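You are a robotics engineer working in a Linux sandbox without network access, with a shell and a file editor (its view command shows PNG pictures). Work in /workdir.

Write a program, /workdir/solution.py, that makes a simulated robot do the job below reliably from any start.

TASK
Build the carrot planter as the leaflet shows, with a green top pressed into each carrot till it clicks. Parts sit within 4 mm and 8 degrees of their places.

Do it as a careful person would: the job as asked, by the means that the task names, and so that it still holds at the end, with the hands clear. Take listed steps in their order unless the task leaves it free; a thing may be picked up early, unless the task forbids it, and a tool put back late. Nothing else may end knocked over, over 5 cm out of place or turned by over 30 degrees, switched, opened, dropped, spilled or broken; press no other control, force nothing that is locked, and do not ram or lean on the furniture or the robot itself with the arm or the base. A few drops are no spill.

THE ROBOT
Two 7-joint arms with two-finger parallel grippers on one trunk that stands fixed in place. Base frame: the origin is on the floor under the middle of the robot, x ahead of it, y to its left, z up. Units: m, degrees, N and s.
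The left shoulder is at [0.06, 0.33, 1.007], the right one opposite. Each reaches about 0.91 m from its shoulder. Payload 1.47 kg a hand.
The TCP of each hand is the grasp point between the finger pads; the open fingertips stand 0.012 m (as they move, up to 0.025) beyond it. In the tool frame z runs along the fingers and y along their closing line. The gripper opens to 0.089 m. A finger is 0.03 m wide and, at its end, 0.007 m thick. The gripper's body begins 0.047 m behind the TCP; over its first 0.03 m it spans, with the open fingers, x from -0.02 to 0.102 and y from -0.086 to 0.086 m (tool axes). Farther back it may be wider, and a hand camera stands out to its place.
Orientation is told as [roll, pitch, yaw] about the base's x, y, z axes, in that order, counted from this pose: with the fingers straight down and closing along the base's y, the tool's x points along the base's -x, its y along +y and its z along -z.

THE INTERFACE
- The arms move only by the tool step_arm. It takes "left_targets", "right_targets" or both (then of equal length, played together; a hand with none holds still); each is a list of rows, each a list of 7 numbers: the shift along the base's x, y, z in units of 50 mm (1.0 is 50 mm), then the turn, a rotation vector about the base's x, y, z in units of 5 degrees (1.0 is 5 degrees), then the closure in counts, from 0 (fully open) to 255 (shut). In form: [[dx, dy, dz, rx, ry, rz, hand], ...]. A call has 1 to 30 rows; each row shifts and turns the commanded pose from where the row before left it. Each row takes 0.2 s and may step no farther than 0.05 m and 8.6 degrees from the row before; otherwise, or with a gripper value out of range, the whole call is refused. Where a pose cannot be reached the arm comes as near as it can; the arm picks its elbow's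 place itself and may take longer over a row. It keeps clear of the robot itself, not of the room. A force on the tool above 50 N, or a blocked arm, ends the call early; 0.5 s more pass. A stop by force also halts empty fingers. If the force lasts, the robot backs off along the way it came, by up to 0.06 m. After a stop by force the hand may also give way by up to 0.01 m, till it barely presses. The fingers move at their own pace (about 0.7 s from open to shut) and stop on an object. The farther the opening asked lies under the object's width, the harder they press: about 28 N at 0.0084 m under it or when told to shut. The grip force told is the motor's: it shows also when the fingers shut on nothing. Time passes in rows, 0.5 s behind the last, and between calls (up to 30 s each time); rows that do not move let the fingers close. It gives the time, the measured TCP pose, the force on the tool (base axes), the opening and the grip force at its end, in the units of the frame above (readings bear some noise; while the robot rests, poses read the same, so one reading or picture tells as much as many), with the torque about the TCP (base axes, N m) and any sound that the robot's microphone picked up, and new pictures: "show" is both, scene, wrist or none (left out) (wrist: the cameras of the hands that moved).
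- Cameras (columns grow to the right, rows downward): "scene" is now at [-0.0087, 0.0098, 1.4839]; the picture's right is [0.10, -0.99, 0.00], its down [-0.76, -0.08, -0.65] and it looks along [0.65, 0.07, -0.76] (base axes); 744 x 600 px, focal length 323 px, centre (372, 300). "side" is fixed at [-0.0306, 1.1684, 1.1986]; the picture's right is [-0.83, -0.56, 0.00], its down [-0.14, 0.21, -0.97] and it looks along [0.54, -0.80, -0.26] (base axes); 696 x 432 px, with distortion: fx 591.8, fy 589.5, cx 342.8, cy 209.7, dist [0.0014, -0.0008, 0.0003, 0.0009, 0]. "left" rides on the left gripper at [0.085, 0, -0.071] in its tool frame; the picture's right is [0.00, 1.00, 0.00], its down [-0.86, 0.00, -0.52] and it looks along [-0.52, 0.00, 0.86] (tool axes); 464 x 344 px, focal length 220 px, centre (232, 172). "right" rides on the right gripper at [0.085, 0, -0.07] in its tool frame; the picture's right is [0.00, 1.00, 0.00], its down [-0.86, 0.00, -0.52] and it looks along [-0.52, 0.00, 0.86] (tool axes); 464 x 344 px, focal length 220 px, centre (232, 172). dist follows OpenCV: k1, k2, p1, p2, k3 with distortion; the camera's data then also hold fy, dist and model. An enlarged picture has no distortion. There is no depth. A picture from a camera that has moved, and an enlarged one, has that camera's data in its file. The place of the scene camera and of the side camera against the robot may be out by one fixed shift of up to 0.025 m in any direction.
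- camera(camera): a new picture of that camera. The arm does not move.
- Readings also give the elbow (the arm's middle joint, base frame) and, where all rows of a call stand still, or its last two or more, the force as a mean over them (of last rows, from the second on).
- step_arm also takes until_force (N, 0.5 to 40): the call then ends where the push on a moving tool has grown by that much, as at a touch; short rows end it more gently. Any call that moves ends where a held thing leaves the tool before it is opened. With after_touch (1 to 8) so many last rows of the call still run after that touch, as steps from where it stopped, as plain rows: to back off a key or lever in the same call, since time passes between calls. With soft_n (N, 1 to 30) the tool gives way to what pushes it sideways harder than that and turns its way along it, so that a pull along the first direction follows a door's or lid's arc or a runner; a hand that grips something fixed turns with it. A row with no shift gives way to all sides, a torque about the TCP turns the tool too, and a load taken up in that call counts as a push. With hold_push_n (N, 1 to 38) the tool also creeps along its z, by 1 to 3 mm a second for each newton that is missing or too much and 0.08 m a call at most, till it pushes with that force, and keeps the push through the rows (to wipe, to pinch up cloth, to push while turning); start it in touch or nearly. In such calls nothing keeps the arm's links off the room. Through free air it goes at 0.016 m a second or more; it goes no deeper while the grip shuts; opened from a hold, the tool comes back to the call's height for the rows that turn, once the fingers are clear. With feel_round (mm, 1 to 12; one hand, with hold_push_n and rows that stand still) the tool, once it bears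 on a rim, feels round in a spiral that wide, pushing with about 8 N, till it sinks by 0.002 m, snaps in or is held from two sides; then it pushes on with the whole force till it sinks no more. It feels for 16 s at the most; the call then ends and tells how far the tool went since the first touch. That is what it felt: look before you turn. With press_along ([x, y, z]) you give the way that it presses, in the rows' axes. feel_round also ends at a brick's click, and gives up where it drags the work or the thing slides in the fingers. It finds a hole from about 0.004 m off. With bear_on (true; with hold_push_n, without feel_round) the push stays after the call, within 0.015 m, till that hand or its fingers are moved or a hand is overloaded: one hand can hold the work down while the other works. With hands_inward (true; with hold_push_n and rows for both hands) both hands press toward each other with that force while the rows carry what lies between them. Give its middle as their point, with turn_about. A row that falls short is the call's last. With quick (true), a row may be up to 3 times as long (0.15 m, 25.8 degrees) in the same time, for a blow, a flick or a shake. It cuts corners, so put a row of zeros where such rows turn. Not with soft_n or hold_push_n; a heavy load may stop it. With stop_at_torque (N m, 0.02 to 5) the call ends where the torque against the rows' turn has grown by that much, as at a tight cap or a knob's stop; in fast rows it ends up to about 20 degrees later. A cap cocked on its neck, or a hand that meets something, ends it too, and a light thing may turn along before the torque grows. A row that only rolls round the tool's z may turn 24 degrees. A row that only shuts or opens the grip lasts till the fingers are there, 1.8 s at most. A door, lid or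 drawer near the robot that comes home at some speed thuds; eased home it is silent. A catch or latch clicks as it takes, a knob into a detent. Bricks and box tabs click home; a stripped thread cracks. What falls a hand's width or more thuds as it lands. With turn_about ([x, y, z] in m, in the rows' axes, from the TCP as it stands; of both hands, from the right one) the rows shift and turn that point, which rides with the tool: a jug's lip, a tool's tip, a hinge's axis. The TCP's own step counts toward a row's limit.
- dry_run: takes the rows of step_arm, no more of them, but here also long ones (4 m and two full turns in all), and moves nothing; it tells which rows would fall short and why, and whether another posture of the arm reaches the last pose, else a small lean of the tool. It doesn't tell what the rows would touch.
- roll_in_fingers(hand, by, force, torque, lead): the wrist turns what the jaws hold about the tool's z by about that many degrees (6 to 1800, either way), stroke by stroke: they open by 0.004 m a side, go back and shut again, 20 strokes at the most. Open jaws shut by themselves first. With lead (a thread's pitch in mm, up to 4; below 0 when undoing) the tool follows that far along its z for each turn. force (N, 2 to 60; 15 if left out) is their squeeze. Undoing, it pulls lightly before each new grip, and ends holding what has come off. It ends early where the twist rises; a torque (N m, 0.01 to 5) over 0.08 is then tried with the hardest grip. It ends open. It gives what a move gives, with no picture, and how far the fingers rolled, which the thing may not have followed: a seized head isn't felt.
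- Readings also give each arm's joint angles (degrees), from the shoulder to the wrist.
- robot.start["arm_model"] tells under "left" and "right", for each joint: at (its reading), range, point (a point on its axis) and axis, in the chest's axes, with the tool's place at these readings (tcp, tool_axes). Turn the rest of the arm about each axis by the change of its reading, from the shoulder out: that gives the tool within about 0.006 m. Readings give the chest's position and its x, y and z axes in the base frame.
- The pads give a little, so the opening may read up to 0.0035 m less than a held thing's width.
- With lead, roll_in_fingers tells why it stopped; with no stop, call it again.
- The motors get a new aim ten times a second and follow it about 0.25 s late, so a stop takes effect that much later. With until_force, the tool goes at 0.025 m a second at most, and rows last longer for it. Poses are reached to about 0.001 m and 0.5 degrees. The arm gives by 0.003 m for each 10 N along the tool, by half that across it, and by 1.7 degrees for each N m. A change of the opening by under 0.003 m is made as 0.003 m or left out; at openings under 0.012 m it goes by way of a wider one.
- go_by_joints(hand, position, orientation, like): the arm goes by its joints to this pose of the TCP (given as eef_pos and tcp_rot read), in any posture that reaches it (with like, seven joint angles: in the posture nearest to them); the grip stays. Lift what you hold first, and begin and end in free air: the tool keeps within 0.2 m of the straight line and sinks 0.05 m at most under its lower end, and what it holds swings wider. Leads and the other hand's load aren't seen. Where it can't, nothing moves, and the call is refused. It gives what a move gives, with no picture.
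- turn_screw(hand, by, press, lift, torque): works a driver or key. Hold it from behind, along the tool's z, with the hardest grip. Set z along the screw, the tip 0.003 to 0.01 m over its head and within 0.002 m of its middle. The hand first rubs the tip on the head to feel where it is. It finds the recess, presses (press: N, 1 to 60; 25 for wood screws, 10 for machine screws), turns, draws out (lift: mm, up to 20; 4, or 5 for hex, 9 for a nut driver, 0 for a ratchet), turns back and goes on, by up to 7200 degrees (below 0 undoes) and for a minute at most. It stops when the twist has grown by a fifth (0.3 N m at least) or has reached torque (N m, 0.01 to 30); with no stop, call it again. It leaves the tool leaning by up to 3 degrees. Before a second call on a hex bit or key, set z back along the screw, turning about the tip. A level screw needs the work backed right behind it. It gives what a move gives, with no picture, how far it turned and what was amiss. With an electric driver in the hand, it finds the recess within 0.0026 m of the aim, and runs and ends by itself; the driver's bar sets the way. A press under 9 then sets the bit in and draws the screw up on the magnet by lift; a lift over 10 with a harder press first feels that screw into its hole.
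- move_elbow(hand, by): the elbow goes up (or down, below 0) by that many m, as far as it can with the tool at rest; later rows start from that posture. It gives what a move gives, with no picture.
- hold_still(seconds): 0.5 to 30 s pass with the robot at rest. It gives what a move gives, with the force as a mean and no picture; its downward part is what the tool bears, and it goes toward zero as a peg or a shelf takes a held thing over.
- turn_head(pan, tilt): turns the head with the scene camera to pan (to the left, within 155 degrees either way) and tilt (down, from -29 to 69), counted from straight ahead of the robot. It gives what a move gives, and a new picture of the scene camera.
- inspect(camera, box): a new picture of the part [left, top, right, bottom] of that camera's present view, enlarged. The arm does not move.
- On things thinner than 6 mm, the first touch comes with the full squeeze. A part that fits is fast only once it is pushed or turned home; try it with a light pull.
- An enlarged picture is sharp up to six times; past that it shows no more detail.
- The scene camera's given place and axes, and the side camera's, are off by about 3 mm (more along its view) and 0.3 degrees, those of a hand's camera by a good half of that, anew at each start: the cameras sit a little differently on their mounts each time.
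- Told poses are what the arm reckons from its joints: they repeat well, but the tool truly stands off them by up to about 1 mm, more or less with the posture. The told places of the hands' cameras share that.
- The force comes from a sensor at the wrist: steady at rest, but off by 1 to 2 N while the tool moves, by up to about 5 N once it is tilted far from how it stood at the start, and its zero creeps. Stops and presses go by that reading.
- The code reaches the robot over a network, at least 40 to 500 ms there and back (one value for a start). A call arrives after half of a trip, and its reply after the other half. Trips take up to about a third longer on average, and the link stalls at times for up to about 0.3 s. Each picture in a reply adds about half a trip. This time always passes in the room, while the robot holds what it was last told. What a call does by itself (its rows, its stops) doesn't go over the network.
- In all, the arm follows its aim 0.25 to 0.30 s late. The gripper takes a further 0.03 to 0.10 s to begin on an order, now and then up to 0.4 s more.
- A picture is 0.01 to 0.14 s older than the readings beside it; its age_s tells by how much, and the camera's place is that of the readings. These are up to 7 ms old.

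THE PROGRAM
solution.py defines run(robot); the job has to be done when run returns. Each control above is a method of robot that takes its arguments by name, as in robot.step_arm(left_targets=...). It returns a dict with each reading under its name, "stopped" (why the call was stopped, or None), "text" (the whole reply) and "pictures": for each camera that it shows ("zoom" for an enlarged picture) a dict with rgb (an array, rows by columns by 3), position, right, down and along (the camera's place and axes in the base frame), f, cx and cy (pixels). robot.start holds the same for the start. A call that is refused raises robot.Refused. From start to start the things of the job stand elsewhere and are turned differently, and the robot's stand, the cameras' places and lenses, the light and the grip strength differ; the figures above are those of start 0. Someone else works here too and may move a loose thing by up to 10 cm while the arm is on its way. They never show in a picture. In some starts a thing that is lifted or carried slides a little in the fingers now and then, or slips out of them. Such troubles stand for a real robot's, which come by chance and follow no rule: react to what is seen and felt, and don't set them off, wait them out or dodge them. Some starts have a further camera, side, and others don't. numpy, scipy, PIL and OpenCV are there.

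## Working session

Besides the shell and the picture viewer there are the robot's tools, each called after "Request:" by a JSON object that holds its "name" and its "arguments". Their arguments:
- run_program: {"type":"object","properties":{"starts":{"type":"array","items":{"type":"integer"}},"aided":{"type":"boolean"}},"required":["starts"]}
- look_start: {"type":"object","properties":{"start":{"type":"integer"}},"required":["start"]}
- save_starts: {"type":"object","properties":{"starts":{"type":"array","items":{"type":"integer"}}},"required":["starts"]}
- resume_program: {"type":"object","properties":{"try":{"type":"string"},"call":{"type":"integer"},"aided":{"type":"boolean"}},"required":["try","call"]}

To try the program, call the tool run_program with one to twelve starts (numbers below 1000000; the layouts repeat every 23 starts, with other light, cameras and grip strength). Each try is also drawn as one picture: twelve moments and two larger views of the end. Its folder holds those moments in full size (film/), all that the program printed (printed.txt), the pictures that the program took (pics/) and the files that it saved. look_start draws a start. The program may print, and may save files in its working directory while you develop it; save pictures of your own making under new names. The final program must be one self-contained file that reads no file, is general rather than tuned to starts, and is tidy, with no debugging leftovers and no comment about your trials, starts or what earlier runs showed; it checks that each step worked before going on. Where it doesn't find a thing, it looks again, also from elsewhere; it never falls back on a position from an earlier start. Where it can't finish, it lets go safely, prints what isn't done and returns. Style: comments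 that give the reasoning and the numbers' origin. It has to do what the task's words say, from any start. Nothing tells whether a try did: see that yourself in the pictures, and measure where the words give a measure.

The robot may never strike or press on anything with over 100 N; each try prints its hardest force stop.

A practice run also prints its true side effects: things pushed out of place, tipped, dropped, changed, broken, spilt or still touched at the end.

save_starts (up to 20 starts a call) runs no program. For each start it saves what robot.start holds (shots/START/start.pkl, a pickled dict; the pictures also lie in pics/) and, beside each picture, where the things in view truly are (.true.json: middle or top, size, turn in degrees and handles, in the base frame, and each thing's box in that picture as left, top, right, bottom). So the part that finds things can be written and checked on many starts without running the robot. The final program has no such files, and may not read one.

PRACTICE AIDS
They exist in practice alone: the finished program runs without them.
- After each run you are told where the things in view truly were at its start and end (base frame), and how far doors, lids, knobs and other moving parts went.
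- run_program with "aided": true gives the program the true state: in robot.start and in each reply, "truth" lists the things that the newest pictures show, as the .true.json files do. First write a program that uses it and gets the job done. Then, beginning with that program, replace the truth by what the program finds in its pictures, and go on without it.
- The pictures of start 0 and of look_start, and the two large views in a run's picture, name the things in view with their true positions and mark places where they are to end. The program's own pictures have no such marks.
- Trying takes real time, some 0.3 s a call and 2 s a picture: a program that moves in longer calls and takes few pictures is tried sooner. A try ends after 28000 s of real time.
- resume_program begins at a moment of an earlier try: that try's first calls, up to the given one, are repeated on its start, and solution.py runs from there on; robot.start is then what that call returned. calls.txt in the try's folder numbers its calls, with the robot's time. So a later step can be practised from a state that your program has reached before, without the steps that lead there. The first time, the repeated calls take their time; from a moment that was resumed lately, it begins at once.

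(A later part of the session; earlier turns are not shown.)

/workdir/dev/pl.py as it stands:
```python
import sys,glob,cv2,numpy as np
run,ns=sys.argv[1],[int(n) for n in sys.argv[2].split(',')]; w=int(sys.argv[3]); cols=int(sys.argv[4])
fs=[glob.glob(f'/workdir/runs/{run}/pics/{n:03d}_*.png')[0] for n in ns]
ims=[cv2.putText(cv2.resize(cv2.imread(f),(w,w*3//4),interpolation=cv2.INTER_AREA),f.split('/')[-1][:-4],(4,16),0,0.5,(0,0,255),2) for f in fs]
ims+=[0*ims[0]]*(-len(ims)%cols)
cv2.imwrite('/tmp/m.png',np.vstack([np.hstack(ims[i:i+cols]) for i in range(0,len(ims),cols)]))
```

Request:
{"name": "run_program", "arguments": {"starts": [124,125,126,127,128,129,130,131,132,133,134,135]}}

```text
start 124: the program ran to its end; ended at 1433 s after 803 calls; force stops 0; side effects: none; picture: runs/049_start124/film.png
truly, at the start (base frame, m): long side panel middle [0.608, -0.093, 0.775], turned -96.0 degrees; short end panel middle [0.596, 0.159, 0.775], turned -96.0 degrees; long side panel middle [0.563, -0.088, 0.775], turned -96.0 degrees; short end panel middle [0.604, 0.239, 0.775], turned -96.0 degrees; soil board middle [0.499, -0.082, 0.764], turned -96.0 degrees; wooden carrot middle [0.56, 0.286, 0.76], turned -157.0 degrees; wooden carrot middle [0.631, 0.222, 0.76], turned 12.0 degrees; wooden carrot middle [0.482, 0.148, 0.76], turned 104.0 degrees; wooden carrot middle [0.666, 0.179, 0.76], turned -12.0 degrees; wooden carrot middle [0.654, 0.386, 0.752], turned 120.0 degrees; garden sign middle [0.715, -0.396, 0.811], turned -96.0 degrees; carrot top middle [0.63, -0.342, 0.78], turned -96.0 degrees; carrot top middle [0.671, -0.407, 0.754], turned -165.0 degrees; carrot top middle [0.618, -0.461, 0.78], turned -96.0 degrees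; carrot top middle [0.765, -0.351, 0.751], turned 143.0 degrees; carrot top middle [0.67, -0.454, 0.754], turned -54.0 degrees
truly, at the end (base frame, m): long side panel middle [0.676, -0.079, 0.791], turned -96.0 degrees; short end panel middle [0.715, 0.04, 0.791], turned -6.0 degrees; long side panel middle [0.728, -0.085, 0.791], turned -96.0 degrees; short end panel middle [0.69, -0.205, 0.791], turned 174.0 degrees; soil board middle [0.702, -0.082, 0.822], turned -96.0 degrees; wooden carrot middle [0.702, -0.082, 0.806], turned 107.0 degrees; wooden carrot middle [0.698, -0.124, 0.806], turned -91.0 degrees; wooden carrot middle [0.711, 0.002, 0.806], turned 84.0 degrees; wooden carrot middle [0.694, -0.166, 0.806], turned -160.0 degrees; wooden carrot middle [0.707, -0.041, 0.806], turned 93.0 degrees; garden sign middle [0.685, -0.248, 0.827], turned -96.0 degrees; carrot top middle [0.711, 0.002, 0.876], turned -96.0 degrees; carrot top middle [0.698, -0.124, 0.876], turned 84.0 degrees; carrot top middle [0.707, -0.041, 0.876], turned -96.0 degrees; carrot top middle [0.694, -0.166, 0.876], turned 84.0 degrees; carrot top middle [0.702, -0.082, 0.876], turned 84.0 degrees
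The planter is built.

start 125: the program ran to its end; ended at 4248 s after 2526 calls; force stops 1, the hardest at 50 N; side effects: none; picture: runs/049_start125/film.png
truly, at the start (base frame, m): long side panel middle [0.505, 0.073, 0.775], turned -88.0 degrees; short end panel middle [0.46, 0.322, 0.775], turned -88.0 degrees; long side panel middle [0.459, 0.072, 0.775], turned -88.0 degrees; short end panel middle [0.458, 0.402, 0.775], turned -88.0 degrees; soil board middle [0.395, 0.07, 0.764], turned -88.0 degrees; wooden carrot middle [0.381, 0.345, 0.76], turned 120.0 degrees; wooden carrot middle [0.394, 0.461, 0.76], turned -153.0 degrees; wooden carrot middle [0.508, 0.39, 0.76], turned -178.0 degrees; wooden carrot middle [0.459, 0.585, 0.752], turned -63.0 degrees; wooden carrot middle [0.423, 0.289, 0.76], turned 28.0 degrees; garden sign middle [0.651, -0.212, 0.811], turned -88.0 degrees; carrot top middle [0.617, -0.166, 0.754], turned -5.0 degrees; carrot top middle [0.699, -0.278, 0.749], turned -11.0 degrees; carrot top middle [0.453, -0.202, 0.754], turned -153.0 degrees; carrot top middle [0.607, -0.232, 0.754], turned -32.0 degrees; carrot top middle [0.7, -0.176, 0.749], turned 170.0 degrees
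truly, at the end (base frame, m): long side panel middle [0.625, 0.098, 0.791], turned -88.0 degrees; short end panel middle [0.46, 0.323, 0.775], turned -88.0 degrees; long side panel middle [0.542, -0.408, 0.743], turned 27.0 degrees; short end panel middle [0.458, 0.403, 0.775], turned -88.0 degrees; soil board middle [0.391, 0.072, 0.764], turned -91.0 degrees; wooden carrot middle [0.365, 0.369, 0.76], turned -38.0 degrees; wooden carrot middle [0.394, 0.463, 0.76], turned -153.0 degrees; wooden carrot middle [0.508, 0.391, 0.76], turned -178.0 degrees; wooden carrot middle [0.459, 0.585, 0.752], turned -63.0 degrees; wooden carrot middle [0.417, 0.329, 0.76], turned 19.0 degrees; garden sign middle [0.651, -0.211, 0.811], turned -88.0 degrees; carrot top middle [0.617, -0.165, 0.754], turned -5.0 degrees; carrot top middle [0.698, -0.277, 0.75], turned -23.0 degrees; carrot top middle [0.453, -0.2, 0.754], turned -153.0 degrees; carrot top middle [0.607, -0.231, 0.754], turned -32.0 degrees; carrot top middle [0.701, -0.176, 0.749], turned 169.0 degrees
Setback: the side panel has left the fingers
Setback: the side panel is not where it was
Setback: the side panel doesn't go in
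Setback: the jaws haven't closed well on the side panel
Setback: the side panel doesn't go in
Setback: the side panel doesn't go in
Setback: the jaws haven't closed well on the side panel
Setback: the jaws haven't closed well on the side panel
Setback: the jaws haven't closed well on the side panel
Setback: the side panel doesn't go in
Setback: the side panel has left the fingers
Setback: the jaws haven't closed well on the side panel
Setback: the side panel doesn't go in
Setback: the jaws haven't closed well on the side panel
Setback: the jaws haven't closed well on the top
Setback: the jaws haven't closed well on the side panel
Setback: the side panel doesn't go in
Setback: the side panel doesn't go in
Setback: the side panel has left the fingers
Setback: the side panel doesn't go in
Setback: the jaws haven't closed well on the side panel
Setback: the jaws haven't closed well on the side panel
Setback: the jaws haven't closed well on the side panel
Setback: the side panel doesn't go in
Setback: the jaws haven't closed well on the side panel
Not done: side panel not put in, end panel not put in, end panel not put in, soil board not put in, carrot not put in, carrot not put in, carrot not put in, carrot not put in, carrot not put in, top not put in, top not put in, top not put in, top not put in, top not put in, sign not put in

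start 126: the program ran to its end; ended at 1164 s after 793 calls; force stops 0; side effects: none; picture: runs/049_start126/film.png
truly, at the start (base frame, m): long side panel middle [0.509, 0.065, 0.775], turned -94.0 degrees; short end panel middle [0.487, 0.317, 0.775], turned -94.0 degrees; long side panel middle [0.463, 0.068, 0.775], turned -94.0 degrees; short end panel middle [0.492, 0.397, 0.775], turned -94.0 degrees; soil board middle [0.399, 0.072, 0.764], turned -94.0 degrees; wooden carrot middle [0.433, 0.334, 0.76], turned -139.0 degrees; wooden carrot middle [0.539, 0.396, 0.76], turned 18.0 degrees; wooden carrot middle [0.513, 0.233, 0.762], turned -171.0 degrees; wooden carrot middle [0.46, 0.452, 0.76], turned -36.0 degrees; wooden carrot middle [0.743, 0.454, 0.752], turned -145.0 degrees; garden sign middle [0.628, -0.233, 0.811], turned -94.0 degrees; carrot top middle [0.677, -0.239, 0.749], turned -4.0 degrees; carrot top middle [0.698, -0.195, 0.746], turned 113.0 degrees; carrot top middle [0.437, -0.236, 0.754], turned -12.0 degrees; carrot top middle [0.696, -0.283, 0.746], turned 69.0 degrees; carrot top middle [0.427, -0.304, 0.754], turned -130.0 degrees
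truly, at the end (base frame, m): long side panel middle [0.628, 0.078, 0.791], turned -94.0 degrees; short end panel middle [0.61, 0.202, 0.791], turned 176.0 degrees; long side panel middle [0.576, 0.081, 0.791], turned -94.0 degrees; short end panel middle [0.595, -0.044, 0.791], turned -4.0 degrees; soil board middle [0.603, 0.078, 0.822], turned -94.0 degrees; wooden carrot middle [0.603, 0.079, 0.806], turned 29.0 degrees; wooden carrot middle [0.608, 0.162, 0.806], turned -121.0 degrees; wooden carrot middle [0.6, 0.037, 0.806], turned 83.0 degrees; wooden carrot middle [0.598, -0.005, 0.806], turned 93.0 degrees; wooden carrot middle [0.606, 0.12, 0.806], turned -113.0 degrees; garden sign middle [0.592, -0.087, 0.827], turned -94.0 degrees; carrot top middle [0.608, 0.162, 0.876], turned 87.0 degrees; carrot top middle [0.598, -0.005, 0.876], turned 87.0 degrees; carrot top middle [0.606, 0.12, 0.876], turned 86.0 degrees; carrot top middle [0.603, 0.079, 0.876], turned 86.0 degrees; carrot top middle [0.6, 0.037, 0.876], turned 87.0 degrees
Setback: the carrot has left the fingers
Setback: the top has left the fingers
The planter is built.

start 127: the program ran to its end; ended at 1055 s after 708 calls; force stops 0; side effects: none; picture: runs/049_start127/film.png
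truly, at the start (base frame, m): long side panel middle [0.502, -0.098, 0.775], turned -94.0 degrees; short end panel middle [0.481, 0.154, 0.775], turned -94.0 degrees; long side panel middle [0.456, -0.095, 0.775], turned -94.0 degrees; short end panel middle [0.486, 0.234, 0.775], turned -94.0 degrees; soil board middle [0.392, -0.091, 0.764], turned -94.0 degrees; wooden carrot middle [0.433, 0.277, 0.763], turned -113.0 degrees; wooden carrot middle [0.528, 0.3, 0.76], turned 18.0 degrees; wooden carrot middle [0.545, 0.097, 0.76], turned -70.0 degrees; wooden carrot middle [0.385, 0.1, 0.76], turned -100.0 degrees; wooden carrot middle [0.622, 0.367, 0.752], turned 125.0 degrees; garden sign middle [0.619, -0.397, 0.811], turned -94.0 degrees; carrot top middle [0.421, -0.419, 0.754], turned 160.0 degrees; carrot top middle [0.674, -0.436, 0.746], turned 24.0 degrees; carrot top middle [0.588, -0.461, 0.754], turned -7.0 degrees; carrot top middle [0.579, -0.402, 0.754], turned 155.0 degrees; carrot top middle [0.462, -0.431, 0.78], turned -94.0 degrees
truly, at the end (base frame, m): long side panel middle [0.621, -0.086, 0.791], turned -94.0 degrees; short end panel middle [0.603, 0.039, 0.791], turned 176.0 degrees; long side panel middle [0.569, -0.083, 0.791], turned -94.0 degrees; short end panel middle [0.587, -0.207, 0.791], turned 176.0 degrees; soil board middle [0.596, -0.084, 0.822], turned 86.0 degrees; wooden carrot middle [0.595, -0.083, 0.806], turned 73.0 degrees; wooden carrot middle [0.593, -0.126, 0.806], turned 70.0 degrees; wooden carrot middle [0.59, -0.168, 0.806], turned 59.0 degrees; wooden carrot middle [0.602, 0.0, 0.806], turned -142.0 degrees; wooden carrot middle [0.598, -0.042, 0.806], turned 167.0 degrees; garden sign middle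 [0.584, -0.251, 0.827], turned -94.0 degrees; carrot top middle [0.593, -0.126, 0.876], turned 86.0 degrees; carrot top middle [0.595, -0.083, 0.876], turned 86.0 degrees; carrot top middle [0.598, -0.042, 0.876], turned 86.0 degrees; carrot top middle [0.59, -0.168, 0.876], turned 86.0 degrees; carrot top middle [0.602, 0.0, 0.876], turned 86.0 degrees
The planter is built.

start 128: the program ran to its end; ended at 1188 s after 774 calls; force stops 0; side effects: none; picture: runs/049_start128/film.png
truly, at the start (base frame, m): long side panel middle [0.595, 0.005, 0.775], turned -84.0 degrees; short end panel middle [0.532, 0.25, 0.775], turned -84.0 degrees; long side panel middle [0.549, 0.001, 0.775], turned -84.0 degrees; short end panel middle [0.524, 0.33, 0.775], turned -84.0 degrees; soil board middle [0.485, -0.006, 0.764], turned -84.0 degrees; wooden carrot middle [0.427, 0.322, 0.76], turned -32.0 degrees; wooden carrot middle [0.585, 0.388, 0.76], turned -167.0 degrees; wooden carrot middle [0.455, 0.208, 0.76], turned -33.0 degrees; wooden carrot middle [0.716, 0.434, 0.759], turned -148.0 degrees; wooden carrot middle [0.744, 0.245, 0.76], turned 5.0 degrees; garden sign middle [0.76, -0.27, 0.811], turned -84.0 degrees; carrot top middle [0.723, -0.352, 0.754], turned -40.0 degrees; carrot top middle [0.558, -0.24, 0.754], turned 32.0 degrees; carrot top middle [0.568, -0.304, 0.754], turned -15.0 degrees; carrot top middle [0.604, -0.27, 0.78], turned -84.0 degrees; carrot top middle [0.703, -0.253, 0.754], turned -173.0 degrees
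truly, at the end (base frame, m): long side panel middle [0.71, 0.036, 0.791], turned -84.0 degrees; short end panel middle [0.672, 0.156, 0.791], turned 6.0 degrees; long side panel middle [0.658, 0.031, 0.791], turned -84.0 degrees; short end panel middle [0.697, -0.089, 0.791], turned -174.0 degrees; soil board middle [0.685, 0.033, 0.822], turned -84.0 degrees; wooden carrot middle [0.684, 0.034, 0.806], turned 166.0 degrees; wooden carrot middle [0.688, -0.008, 0.806], turned 104.0 degrees; wooden carrot middle [0.693, -0.05, 0.806], turned 141.0 degrees; wooden carrot middle [0.68, 0.075, 0.806], turned 2.0 degrees; wooden carrot middle [0.676, 0.117, 0.806], turned -6.0 degrees; garden sign middle [0.7, -0.132, 0.827], turned -85.0 degrees; carrot top middle [0.68, 0.075, 0.876], turned 96.0 degrees; carrot top middle [0.693, -0.05, 0.876], turned 95.0 degrees; carrot top middle [0.684, 0.034, 0.876], turned 96.0 degrees; carrot top middle [0.688, -0.008, 0.876], turned -84.0 degrees; carrot top middle [0.676, 0.117, 0.876], turned 96.0 degrees
Setback: the fingers met something on their way to the top
The planter is built.

start 129: the program ran to its end; ended at 1316 s after 840 calls; force stops 0; side effects: none; picture: runs/049_start129/film.png
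truly, at the start (base frame, m): long side panel middle [0.557, -0.007, 0.775], turned -96.0 degrees; short end panel middle [0.543, 0.246, 0.775], turned -96.0 degrees; long side panel middle [0.511, -0.002, 0.775], turned -96.0 degrees; short end panel middle [0.551, 0.326, 0.775], turned -96.0 degrees; soil board middle [0.447, 0.004, 0.764], turned -96.0 degrees; wooden carrot middle [0.692, 0.188, 0.76], turned 75.0 degrees; wooden carrot middle [0.686, 0.157, 0.776], turned -96.0 degrees; wooden carrot middle [0.598, 0.261, 0.76], turned 2.0 degrees; wooden carrot middle [0.475, 0.303, 0.76], turned -15.0 degrees; wooden carrot middle [0.746, 0.448, 0.752], turned -130.0 degrees; garden sign middle [0.665, -0.308, 0.811], turned -96.0 degrees; carrot top middle [0.607, -0.332, 0.754], turned 165.0 degrees; carrot top middle [0.612, -0.25, 0.754], turned 24.0 degrees; carrot top middle [0.727, -0.33, 0.746], turned -168.0 degrees; carrot top middle [0.472, -0.333, 0.754], turned -178.0 degrees; carrot top middle [0.507, -0.338, 0.78], turned -96.0 degrees
truly, at the end (base frame, m): long side panel middle [0.676, 0.001, 0.791], turned -96.0 degrees; short end panel middle [0.638, -0.118, 0.791], turned -6.0 degrees; long side panel middle [0.624, 0.007, 0.791], turned -96.0 degrees; short end panel middle [0.662, 0.127, 0.791], turned -5.0 degrees; soil board middle [0.651, 0.004, 0.822], turned 84.0 degrees; wooden carrot middle [0.642, -0.08, 0.806], turned 22.0 degrees; wooden carrot middle [0.659, 0.087, 0.806], turned -73.0 degrees; wooden carrot middle [0.647, -0.037, 0.806], turned 138.0 degrees; wooden carrot middle [0.65, 0.005, 0.806], turned 107.0 degrees; wooden carrot middle [0.654, 0.046, 0.806], turned -38.0 degrees; garden sign middle [0.634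, -0.161, 0.827], turned -96.0 degrees; carrot top middle [0.642, -0.08, 0.876], turned 85.0 degrees; carrot top middle [0.647, -0.037, 0.876], turned 85.0 degrees; carrot top middle [0.654, 0.046, 0.876], turned 85.0 degrees; carrot top middle [0.659, 0.087, 0.876], turned 85.0 degrees; carrot top middle [0.65, 0.005, 0.876], turned -96.0 degrees
Setback: the jaws haven't closed well on the top
The planter is built.

start 130: the program ran to its end; ended at 1340 s after 875 calls; force stops 0; side effects: none; picture: runs/049_start130/film.png
truly, at the start (base frame, m): long side panel middle [0.527, 0.053, 0.775], turned -94.0 degrees; short end panel middle [0.505, 0.305, 0.775], turned -94.0 degrees; long side panel middle [0.481, 0.056, 0.775], turned -94.0 degrees; short end panel middle [0.51, 0.384, 0.775], turned -94.0 degrees; soil board middle [0.418, 0.06, 0.764], turned -94.0 degrees; wooden carrot middle [0.726, 0.202, 0.752], turned 172.0 degrees; wooden carrot middle [0.514, 0.241, 0.76], turned 56.0 degrees; wooden carrot middle [0.775, 0.39, 0.752], turned -161.0 degrees; wooden carrot middle [0.57, 0.396, 0.76], turned 165.0 degrees; wooden carrot middle [0.396, 0.274, 0.76], turned 99.0 degrees; garden sign middle [0.646, -0.245, 0.811], turned -94.0 degrees; carrot top middle [0.697, -0.246, 0.748], turned -4.0 degrees; carrot top middle [0.595, -0.33, 0.754], turned -157.0 degrees; carrot top middle [0.453, -0.205, 0.754], turned 162.0 degrees; carrot top middle [0.594, -0.278, 0.754], turned 31.0 degrees; carrot top middle [0.601, -0.227, 0.754], turned -24.0 degrees
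truly, at the end (base frame, m): long side panel middle [0.647, 0.066, 0.791], turned -94.0 degrees; short end panel middle [0.629, 0.19, 0.791], turned -4.0 degrees; long side panel middle [0.594, 0.068, 0.791], turned -94.0 degrees; short end panel middle [0.613, -0.056, 0.791], turned 176.0 degrees; soil board middle [0.621, 0.067, 0.822], turned -94.0 degrees; wooden carrot middle [0.625, 0.151, 0.806], turned 1.0 degrees; wooden carrot middle [0.62, 0.066, 0.806], turned 52.0 degrees; wooden carrot middle [0.617, 0.024, 0.806], turned -141.0 degrees; wooden carrot middle [0.622, 0.109, 0.806], turned 25.0 degrees; wooden carrot middle [0.615, -0.018, 0.806], turned 94.0 degrees; garden sign middle [0.609, -0.099, 0.827], turned -94.0 degrees; carrot top middle [0.625, 0.151, 0.876], turned 86.0 degrees; carrot top middle [0.615, -0.018, 0.876], turned 86.0 degrees; carrot top middle [0.617, 0.024, 0.876], turned 86.0 degrees; carrot top middle [0.62, 0.066, 0.876], turned 86.0 degrees; carrot top middle [0.622, 0.109, 0.876], turned 86.0 degrees
The planter is built.

start 131: the program ran to its end; ended at 1187 s after 793 calls; force stops 0; side effects: none; picture: runs/049_start131/film.png
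truly, at the start (base frame, m): long side panel middle [0.574, 0.03, 0.775], turned -97.0 degrees; short end panel middle [0.565, 0.283, 0.775], turned -97.0 degrees; long side panel middle [0.528, 0.035, 0.775], turned -97.0 degrees; short end panel middle [0.574, 0.362, 0.775], turned -97.0 degrees; soil board middle [0.465, 0.043, 0.764], turned -97.0 degrees; wooden carrot middle [0.529, 0.394, 0.76], turned 162.0 degrees; wooden carrot middle [0.487, 0.204, 0.76], turned -66.0 degrees; wooden carrot middle [0.626, 0.256, 0.76], turned -143.0 degrees; wooden carrot middle [0.645, 0.417, 0.76], turned 132.0 degrees; wooden carrot middle [0.844, 0.422, 0.752], turned -165.0 degrees; garden sign middle [0.677, -0.274, 0.811], turned -97.0 degrees; carrot top middle [0.639, -0.257, 0.754], turned 2.0 degrees; carrot top middle [0.488, -0.202, 0.754], turned 155.0 degrees; carrot top middle [0.719, -0.36, 0.751], turned 102.0 degrees; carrot top middle [0.621, -0.317, 0.754], turned 146.0 degrees; carrot top middle [0.48, -0.326, 0.754], turned -13.0 degrees
truly, at the end (base frame, m): long side panel middle [0.694, 0.037, 0.791], turned -97.0 degrees; short end panel middle [0.654, -0.083, 0.791], turned -6.0 degrees; long side panel middle [0.642, 0.043, 0.791], turned -97.0 degrees; short end panel middle [0.681, 0.162, 0.791], turned -7.0 degrees; soil board middle [0.668, 0.039, 0.822], turned -97.0 degrees; wooden carrot middle [0.668, 0.04, 0.806], turned 6.0 degrees; wooden carrot middle [0.658, -0.044, 0.806], turned 123.0 degrees; wooden carrot middle [0.673, 0.081, 0.806], turned 36.0 degrees; wooden carrot middle [0.663, -0.002, 0.806], turned 94.0 degrees; wooden carrot middle [0.677, 0.123, 0.806], turned 175.0 degrees; garden sign middle [0.648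, -0.127, 0.827], turned -97.0 degrees; carrot top middle [0.672, 0.081, 0.876], turned 83.0 degrees; carrot top middle [0.658, -0.044, 0.876], turned 84.0 degrees; carrot top middle [0.663, -0.002, 0.876], turned 83.0 degrees; carrot top middle [0.678, 0.122, 0.876], turned 84.0 degrees; carrot top middle [0.668, 0.039, 0.876], turned 83.0 degrees
Setback: the sign has left the fingers
The planter is built.

start 132: the program ran to its end; ended at 1420 s after 856 calls; force stops 0; side effects: none; picture: runs/049_start132/film.png
truly, at the start (base frame, m): long side panel middle [0.598, -0.003, 0.775], turned -93.0 degrees; short end panel middle [0.575, 0.249, 0.775], turned -93.0 degrees; long side panel middle [0.552, 0.0, 0.775], turned -93.0 degrees; short end panel middle [0.58, 0.329, 0.775], turned -93.0 degrees; soil board middle [0.488, 0.004, 0.764], turned -93.0 degrees; wooden carrot middle [0.627, 0.378, 0.76], turned 173.0 degrees; wooden carrot middle [0.491, 0.221, 0.76], turned 115.0 degrees; wooden carrot middle [0.727, 0.393, 0.76], turned 90.0 degrees; wooden carrot middle [0.846, 0.33, 0.752], turned 173.0 degrees; wooden carrot middle [0.494, 0.277, 0.76], turned 144.0 degrees; garden sign middle [0.718, -0.301, 0.811], turned -93.0 degrees; carrot top middle [0.668, -0.272, 0.754], turned 33.0 degrees; carrot top middle [0.517, -0.284, 0.754], turned 168.0 degrees; carrot top middle [0.656, -0.379, 0.754], turned 8.0 degrees; carrot top middle [0.782, -0.291, 0.749], turned -75.0 degrees; carrot top middle [0.701, -0.38, 0.754], turned 84.0 degrees
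truly, at the end (base frame, m): long side panel middle [0.717, 0.01, 0.791], turned -93.0 degrees; short end panel middle [0.684, -0.111, 0.791], turned -4.0 degrees; long side panel middle [0.666, 0.013, 0.791], turned 87.0 degrees; short end panel middle [0.698, 0.134, 0.791], turned -3.0 degrees; soil board middle [0.692, 0.012, 0.822], turned 87.0 degrees; wooden carrot middle [0.689, -0.031, 0.806], turned 104.0 degrees; wooden carrot middle [0.692, 0.012, 0.806], turned 115.0 degrees; wooden carrot middle [0.696, 0.095, 0.806], turned 38.0 degrees; wooden carrot middle [0.686, -0.072, 0.806], turned -158.0 degrees; wooden carrot middle [0.694, 0.054, 0.806], turned 38.0 degrees; garden sign middle [0.681, -0.155, 0.827], turned -93.0 degrees; carrot top middle [0.686, -0.072, 0.876], turned 87.0 degrees; carrot top middle [0.689, -0.031, 0.876], turned 86.0 degrees; carrot top middle [0.692, 0.012, 0.876], turned 87.0 degrees; carrot top middle [0.696, 0.095, 0.876], turned 87.0 degrees; carrot top middle [0.694, 0.054, 0.876], turned 87.0 degrees
Setback: the top has left the fingers
The planter is built.

start 133: the program ran to its end; ended at 1335 s after 751 calls; force stops 0; side effects: none; picture: runs/049_start133/film.png
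truly, at the start (base frame, m): long side panel middle [0.543, -0.036, 0.775], turned -97.0 degrees; short end panel middle [0.534, 0.217, 0.775], turned -97.0 degrees; long side panel middle [0.497, -0.03, 0.775], turned -97.0 degrees; short end panel middle [0.544, 0.296, 0.775], turned -97.0 degrees; soil board middle [0.434, -0.023, 0.764], turned -97.0 degrees; wooden carrot middle [0.826, 0.253, 0.752], turned 151.0 degrees; wooden carrot middle [0.584, 0.311, 0.76], turned 168.0 degrees; wooden carrot middle [0.498, 0.157, 0.76], turned 29.0 degrees; wooden carrot middle [0.411, 0.199, 0.759], turned -130.0 degrees; wooden carrot middle [0.573, 0.18, 0.76], turned 9.0 degrees; garden sign middle [0.645, -0.34, 0.811], turned -97.0 degrees; carrot top middle [0.595, -0.36, 0.754], turned -35.0 degrees; carrot top middle [0.605, -0.289, 0.754], turned -128.0 degrees; carrot top middle [0.593, -0.423, 0.754], turned 15.0 degrees; carrot top middle [0.704, -0.36, 0.748], turned 58.0 degrees; carrot top middle [0.454, -0.328, 0.754], turned -12.0 degrees
truly, at the end (base frame, m): long side panel middle [0.611, -0.023, 0.791], turned -97.0 degrees; short end panel middle [0.622, -0.149, 0.791], turned 173.0 degrees; long side panel middle [0.663, -0.03, 0.791], turned 83.0 degrees; short end panel middle [0.651, 0.095, 0.791], turned 173.0 degrees; soil board middle [0.638, -0.026, 0.822], turned -97.0 degrees; wooden carrot middle [0.627, -0.11, 0.806], turned 86.0 degrees; wooden carrot middle [0.637, -0.027, 0.806], turned 4.0 degrees; wooden carrot middle [0.642, 0.015, 0.806], turned 95.0 degrees; wooden carrot middle [0.647, 0.057, 0.806], turned 79.0 degrees; wooden carrot middle [0.632, -0.068, 0.806], turned 57.0 degrees; garden sign middle [0.617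, -0.192, 0.827], turned -96.0 degrees; carrot top middle [0.627, -0.11, 0.876], turned 83.0 degrees; carrot top middle [0.632, -0.068, 0.876], turned 83.0 degrees; carrot top middle [0.637, -0.026, 0.876], turned 83.0 degrees; carrot top middle [0.643, 0.015, 0.876], turned 83.0 degrees; carrot top middle [0.647, 0.057, 0.876], turned 83.0 degrees
The planter is built.

start 134: the program ran to its end; ended at 1288 s after 789 calls; force stops 0; side effects: none; picture: runs/049_start134/film.png
truly, at the start (base frame, m): long side panel middle [0.498, 0.136, 0.775], turned -85.0 degrees; short end panel middle [0.437, 0.382, 0.775], turned -85.0 degrees; long side panel middle [0.452, 0.132, 0.775], turned -85.0 degrees; short end panel middle [0.43, 0.461, 0.775], turned -85.0 degrees; soil board middle [0.388, 0.126, 0.764], turned -85.0 degrees; wooden carrot middle [0.607, 0.392, 0.798], turned -85.0 degrees; wooden carrot middle [0.601, 0.452, 0.798], turned -85.0 degrees; wooden carrot middle [0.33, 0.391, 0.76], turned 18.0 degrees; wooden carrot middle [0.706, 0.359, 0.752], turned 131.0 degrees; wooden carrot middle [0.434, 0.303, 0.76], turned 84.0 degrees; garden sign middle [0.661, -0.14, 0.811], turned -85.0 degrees; carrot top middle [0.48, -0.148, 0.778], turned 180.0 degrees; carrot top middle [0.696, -0.177, 0.752], turned -89.0 degrees; carrot top middle [0.468, -0.191, 0.754], turned -25.0 degrees; carrot top middle [0.65, -0.214, 0.754], turned -17.0 degrees; carrot top middle [0.615, -0.145, 0.754], turned -44.0 degrees
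truly, at the end (base frame, m): long side panel middle [0.614, 0.166, 0.791], turned -85.0 degrees; short end panel middle [0.599, 0.042, 0.791], turned 5.0 degrees; long side panel middle [0.562, 0.162, 0.791], turned -85.0 degrees; short end panel middle [0.576, 0.287, 0.791], turned 5.0 degrees; soil board middle [0.588, 0.164, 0.822], turned 95.0 degrees; wooden carrot middle [0.595, 0.081, 0.806], turned 51.0 degrees; wooden carrot middle [0.592, 0.123, 0.806], turned 102.0 degrees; wooden carrot middle [0.587, 0.165, 0.806], turned -25.0 degrees; wooden carrot middle [0.58, 0.248, 0.806], turned 44.0 degrees; wooden carrot middle [0.584, 0.207, 0.806], turned -2.0 degrees; garden sign middle [0.603, -0.001, 0.827], turned -84.0 degrees; carrot top middle [0.595, 0.081, 0.876], turned 95.0 degrees; carrot top middle [0.584, 0.207, 0.876], turned 95.0 degrees; carrot top middle [0.592, 0.123, 0.876], turned 95.0 degrees; carrot top middle [0.588, 0.164, 0.876], turned 95.0 degrees; carrot top middle [0.58, 0.248, 0.876], turned 95.0 degrees
Setback: the fingers met something on their way to the top
The planter is built.

start 135: the program ran to its end; ended at 1525 s after 818 calls; force stops 0; side effects: none; picture: runs/049_start135/film.png
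truly, at the start (base frame, m): long side panel middle [0.469, -0.064, 0.775], turned -94.0 degrees; short end panel middle [0.449, 0.188, 0.775], turned -94.0 degrees; long side panel middle [0.423, -0.06, 0.775], turned -94.0 degrees; short end panel middle [0.454, 0.268, 0.775], turned -94.0 degrees; soil board middle [0.359, -0.056, 0.764], turned -94.0 degrees; wooden carrot middle [0.495, 0.145, 0.76], turned -154.0 degrees; wooden carrot middle [0.707, 0.253, 0.752], turned -13.0 degrees; wooden carrot middle [0.42, 0.373, 0.755], turned 129.0 degrees; wooden carrot middle [0.614, 0.377, 0.752], turned 64.0 degrees; wooden carrot middle [0.434, 0.32, 0.76], turned 85.0 degrees; garden sign middle [0.585, -0.363, 0.811], turned -94.0 degrees; carrot top middle [0.538, -0.363, 0.754], turned 128.0 degrees; carrot top middle [0.393, -0.39, 0.754], turned -9.0 degrees; carrot top middle [0.654, -0.393, 0.746], turned -173.0 degrees; carrot top middle [0.616, -0.441, 0.752], turned 85.0 degrees; carrot top middle [0.427, -0.397, 0.78], turned -94.0 degrees
truly, at the end (base frame, m): long side panel middle [0.588, -0.052, 0.791], turned -94.0 degrees; short end panel middle [0.571, 0.072, 0.791], turned 176.0 degrees; long side panel middle [0.536, -0.049, 0.791], turned 86.0 degrees; short end panel middle [0.554, -0.173, 0.791], turned 176.0 degrees; soil board middle [0.563, -0.05, 0.822], turned 86.0 degrees; wooden carrot middle [0.556, -0.134, 0.806], turned -113.0 degrees; wooden carrot middle [0.565, -0.008, 0.806], turned -85.0 degrees; wooden carrot middle [0.568, 0.033, 0.806], turned -13.0 degrees; wooden carrot middle [0.562, -0.051, 0.806], turned 175.0 degrees; wooden carrot middle [0.559, -0.092, 0.806], turned 133.0 degrees; garden sign middle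 [0.55, -0.217, 0.827], turned -94.0 degrees; carrot top middle [0.556, -0.134, 0.876], turned 86.0 degrees; carrot top middle [0.559, -0.092, 0.876], turned 86.0 degrees; carrot top middle [0.562, -0.051, 0.876], turned 86.0 degrees; carrot top middle [0.568, 0.033, 0.876], turned 86.0 degrees; carrot top middle [0.565, -0.008, 0.876], turned -94.0 degrees
Setback: the carrot has left the fingers
Setback: the top is not where it was
The planter is built.
```

```bash
cd /workdir; ls runs/049_start125/pics/*.png | sed 's/.*\///;s/.png//' | sort -n | awk -F_ '$1>80 && $1<620' | sed 's/_zoom//;s/_left/L/;s/_right/R/' | tr '\n' ' '
```

```text
081 082 090 091 103L 106L 108L 111L 118R 121R 123R 126R 129 130 131 135 136 142 143 147 148 154 155 159 160 165 166 170 171 176 177 181 182 187 188 193 194 199 200 204 205 210 211 216 217 222 223 228 229 234 235 241 242 247 248 253 254 259 260 264 265 270L 272L 275L 277L 281R 283R 285R 287R 289 290 291 295 296 301 302 309 310 315 316 320 321 326 327 334 335 340 341 344 345 351 352 355 356 362 363 367 368 378 379 380 382 383 384 389 390 391 398 399 400 405 406 407 413 414 415 419 420 421 423 424 425 432 433 434 439 440 441 448 449 450 455 456 457 461 462 463 469 470 471 478 479 480 482 483 484 486 487 488 492 493 494 496 497 498 505 506 507 511 512 513 520 521 522 536L 538L 541L 544L 549R 552R 555R 558R 560 561 562 565 566 576L 578L 580L 583L 588R 590R 592R 595R 597 598 599 602 603 617 618 619 
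```

View /workdir/runs/049_start125/film.png

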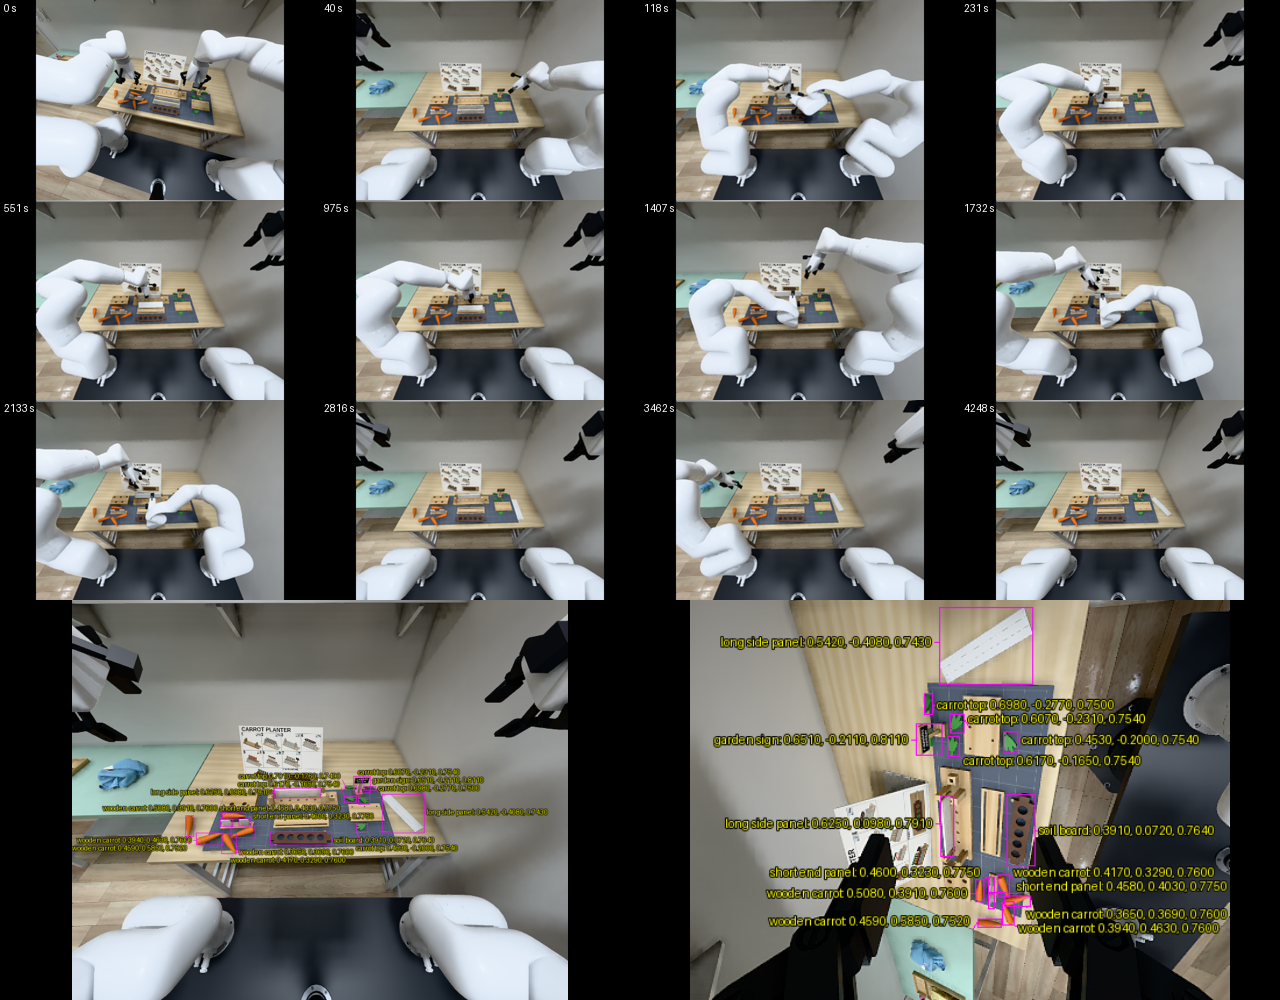

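```bash
cd /workdir; python dev/pl.py 049_start125 91,135,136,143,166,188,211,235,260,265,296,310,327,341,352,363,367,368,378,379 300 4
```

```text
(no output)
```

View /tmp/m.png

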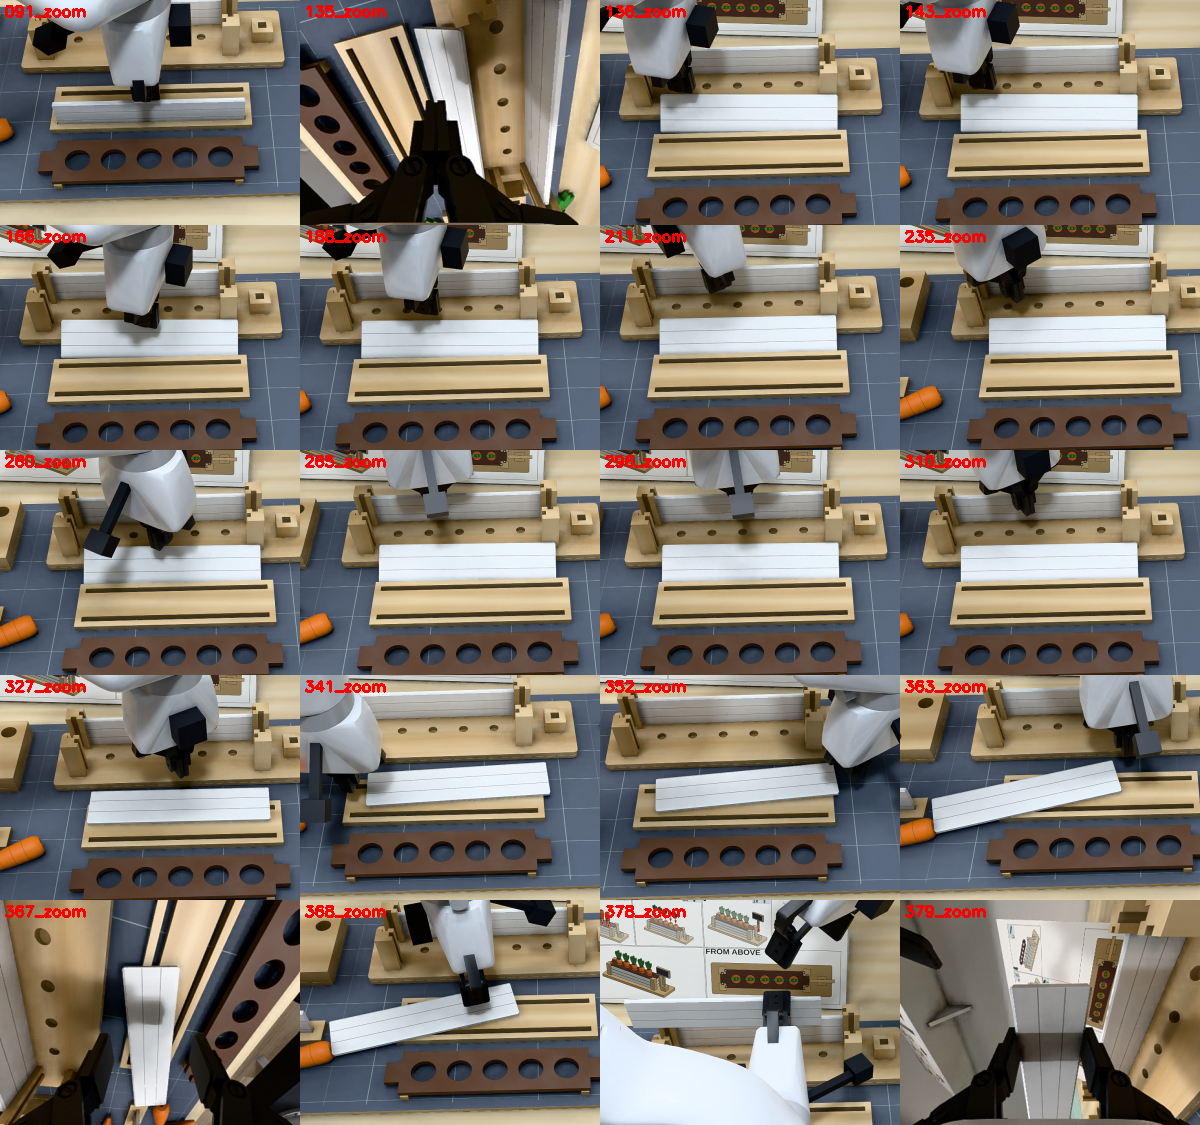

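```bash
cd /workdir; python dev/pl.py 049_start125 382,383,384,389,390,391,419,420,421,511,512,513,565,566,603 400 3
```

```text
(no output)
```

View /tmp/m.png

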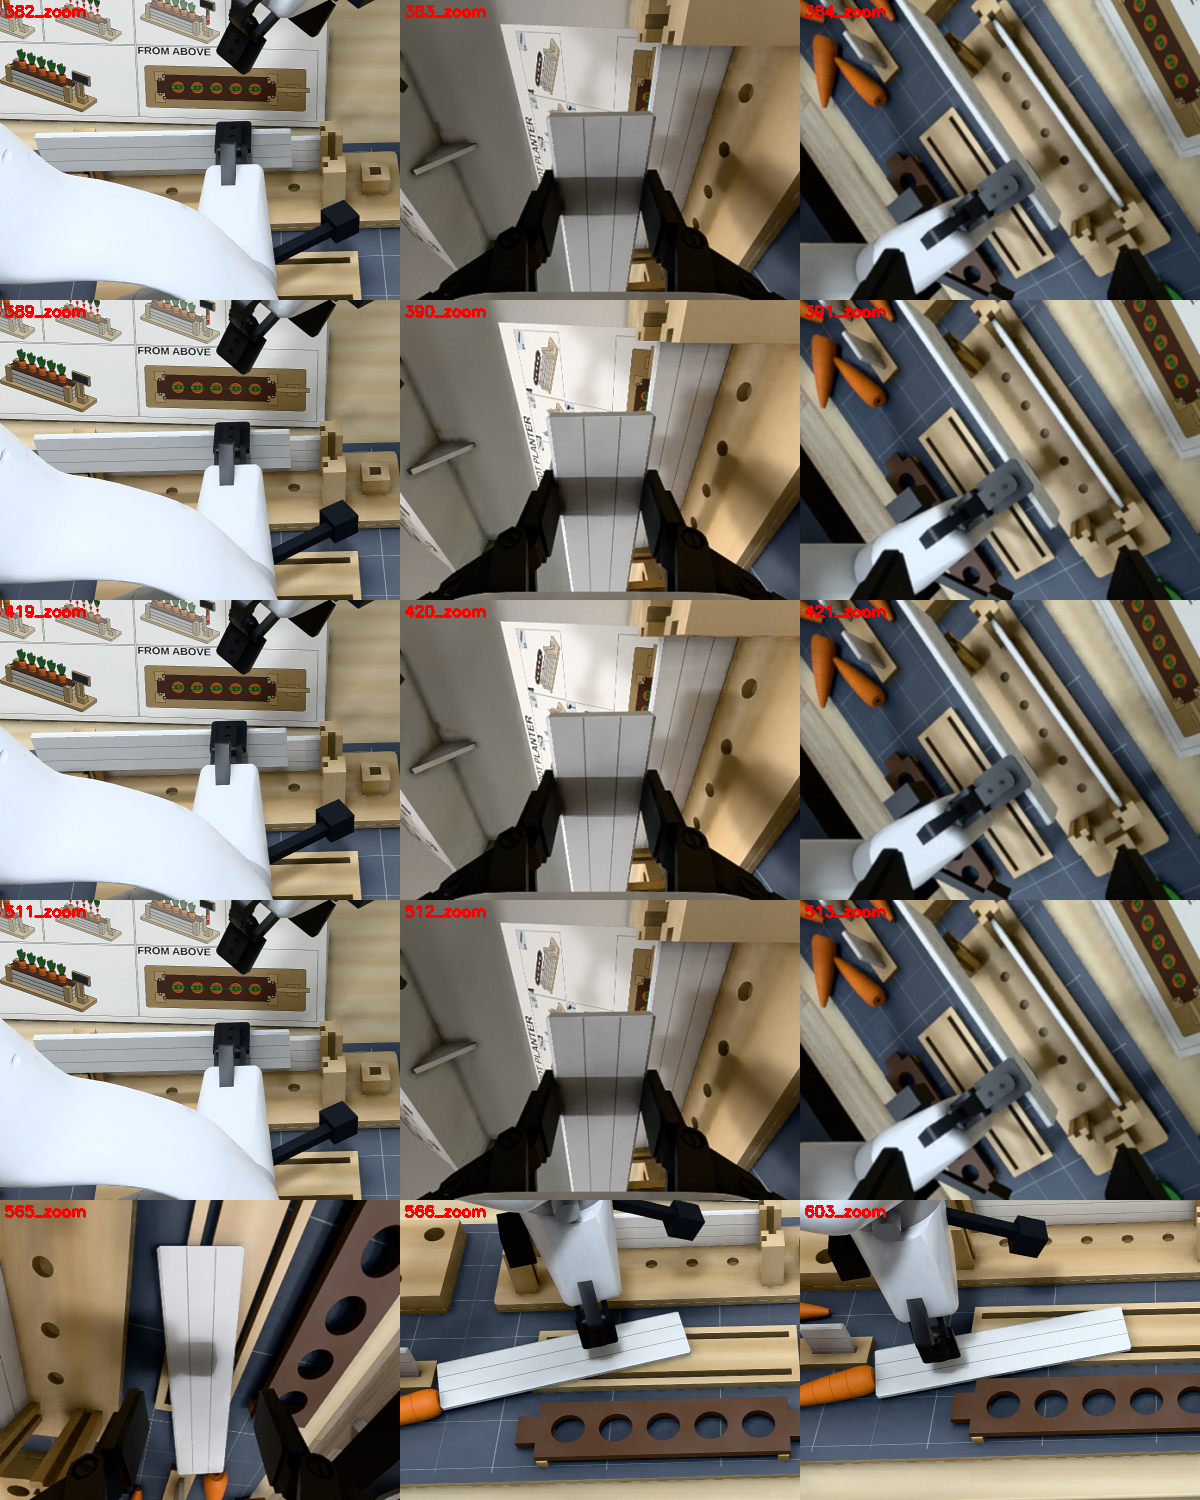

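```bash
cd /workdir; python - <<'EOF'
import glob
ns=sorted((int(f.split('/')[-1].split('_')[0]),f.split('_')[-1][0]) for f in glob.glob('/workdir/runs/049_start125/pics/*.png'))
ns=[x for x in ns if x[0]>560]
segs=[[]]
for n,k in ns:
    if k!='z':
        if segs[-1]: segs.append([])
    else: segs[-1].append(n)
for s in segs:
    s=s[3:]; print(len(s),s[:8],'...',s[-3:])
EOF
```

```text
1 [566] ... [566]
56 [602, 603, 617, 618, 619, 630, 631, 632] ... [746, 747, 748]
56 [796, 797, 806, 807, 808, 810, 811, 812] ... [921, 922, 923]
2 [967, 968] ... [967, 968]
6 [1010, 1011, 1025, 1026, 1029, 1030] ... [1026, 1029, 1030]
2 [1067, 1068] ... [1067, 1068]
56 [1112, 1113, 1124, 1125, 1126, 1128, 1129, 1130] ... [1244, 1245, 1246]
2 [1290, 1291] ... [1290, 1291]
10 [1332, 1333, 1338, 1339, 1342, 1343, 1348, 1349] ... [1349, 1352, 1353]
56 [1389, 1390, 1402, 1403, 1404, 1406, 1407, 1408] ... [1513, 1514, 1515]
2 [1559, 1560] ... [1559, 1560]
6 [1599, 1600, 1605, 1606, 1611, 1612] ... [1606, 1611, 1612]
2 [1651, 1652] ... [1651, 1652]
56 [1690, 1691, 1702, 1703, 1704, 1706, 1707, 1708] ... [1818, 1819, 1820]
56 [1876, 1877, 1890, 1891, 1892, 1894, 1895, 1896] ... [1995, 1996, 1997]
2 [2044, 2045] ... [2044, 2045]
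56 [2083, 2084, 2097, 2098, 2099, 2101, 2102, 2103] ... [2213, 2214, 2215]
2 [2257, 2258] ... [2257, 2258]
2 [2298, 2299] ... [2298, 2299]
2 [2339, 2340] ... [2339, 2340]
56 [2379, 2380, 2392, 2393, 2394, 2396, 2397, 2398] ... [2520, 2521, 2522]
6 [2567, 2568, 2582, 2583, 2586, 2587] ... [2583, 2586, 2587]
```

```bash
cd /workdir; python dev/pl.py 049_start125 746,748,921,923,1244,1245,1513,1514,1818,1819,1995,1996,2213,2214,2520,2521,1290,1559,2257,2298 300 4
```

```text
(no output)
```

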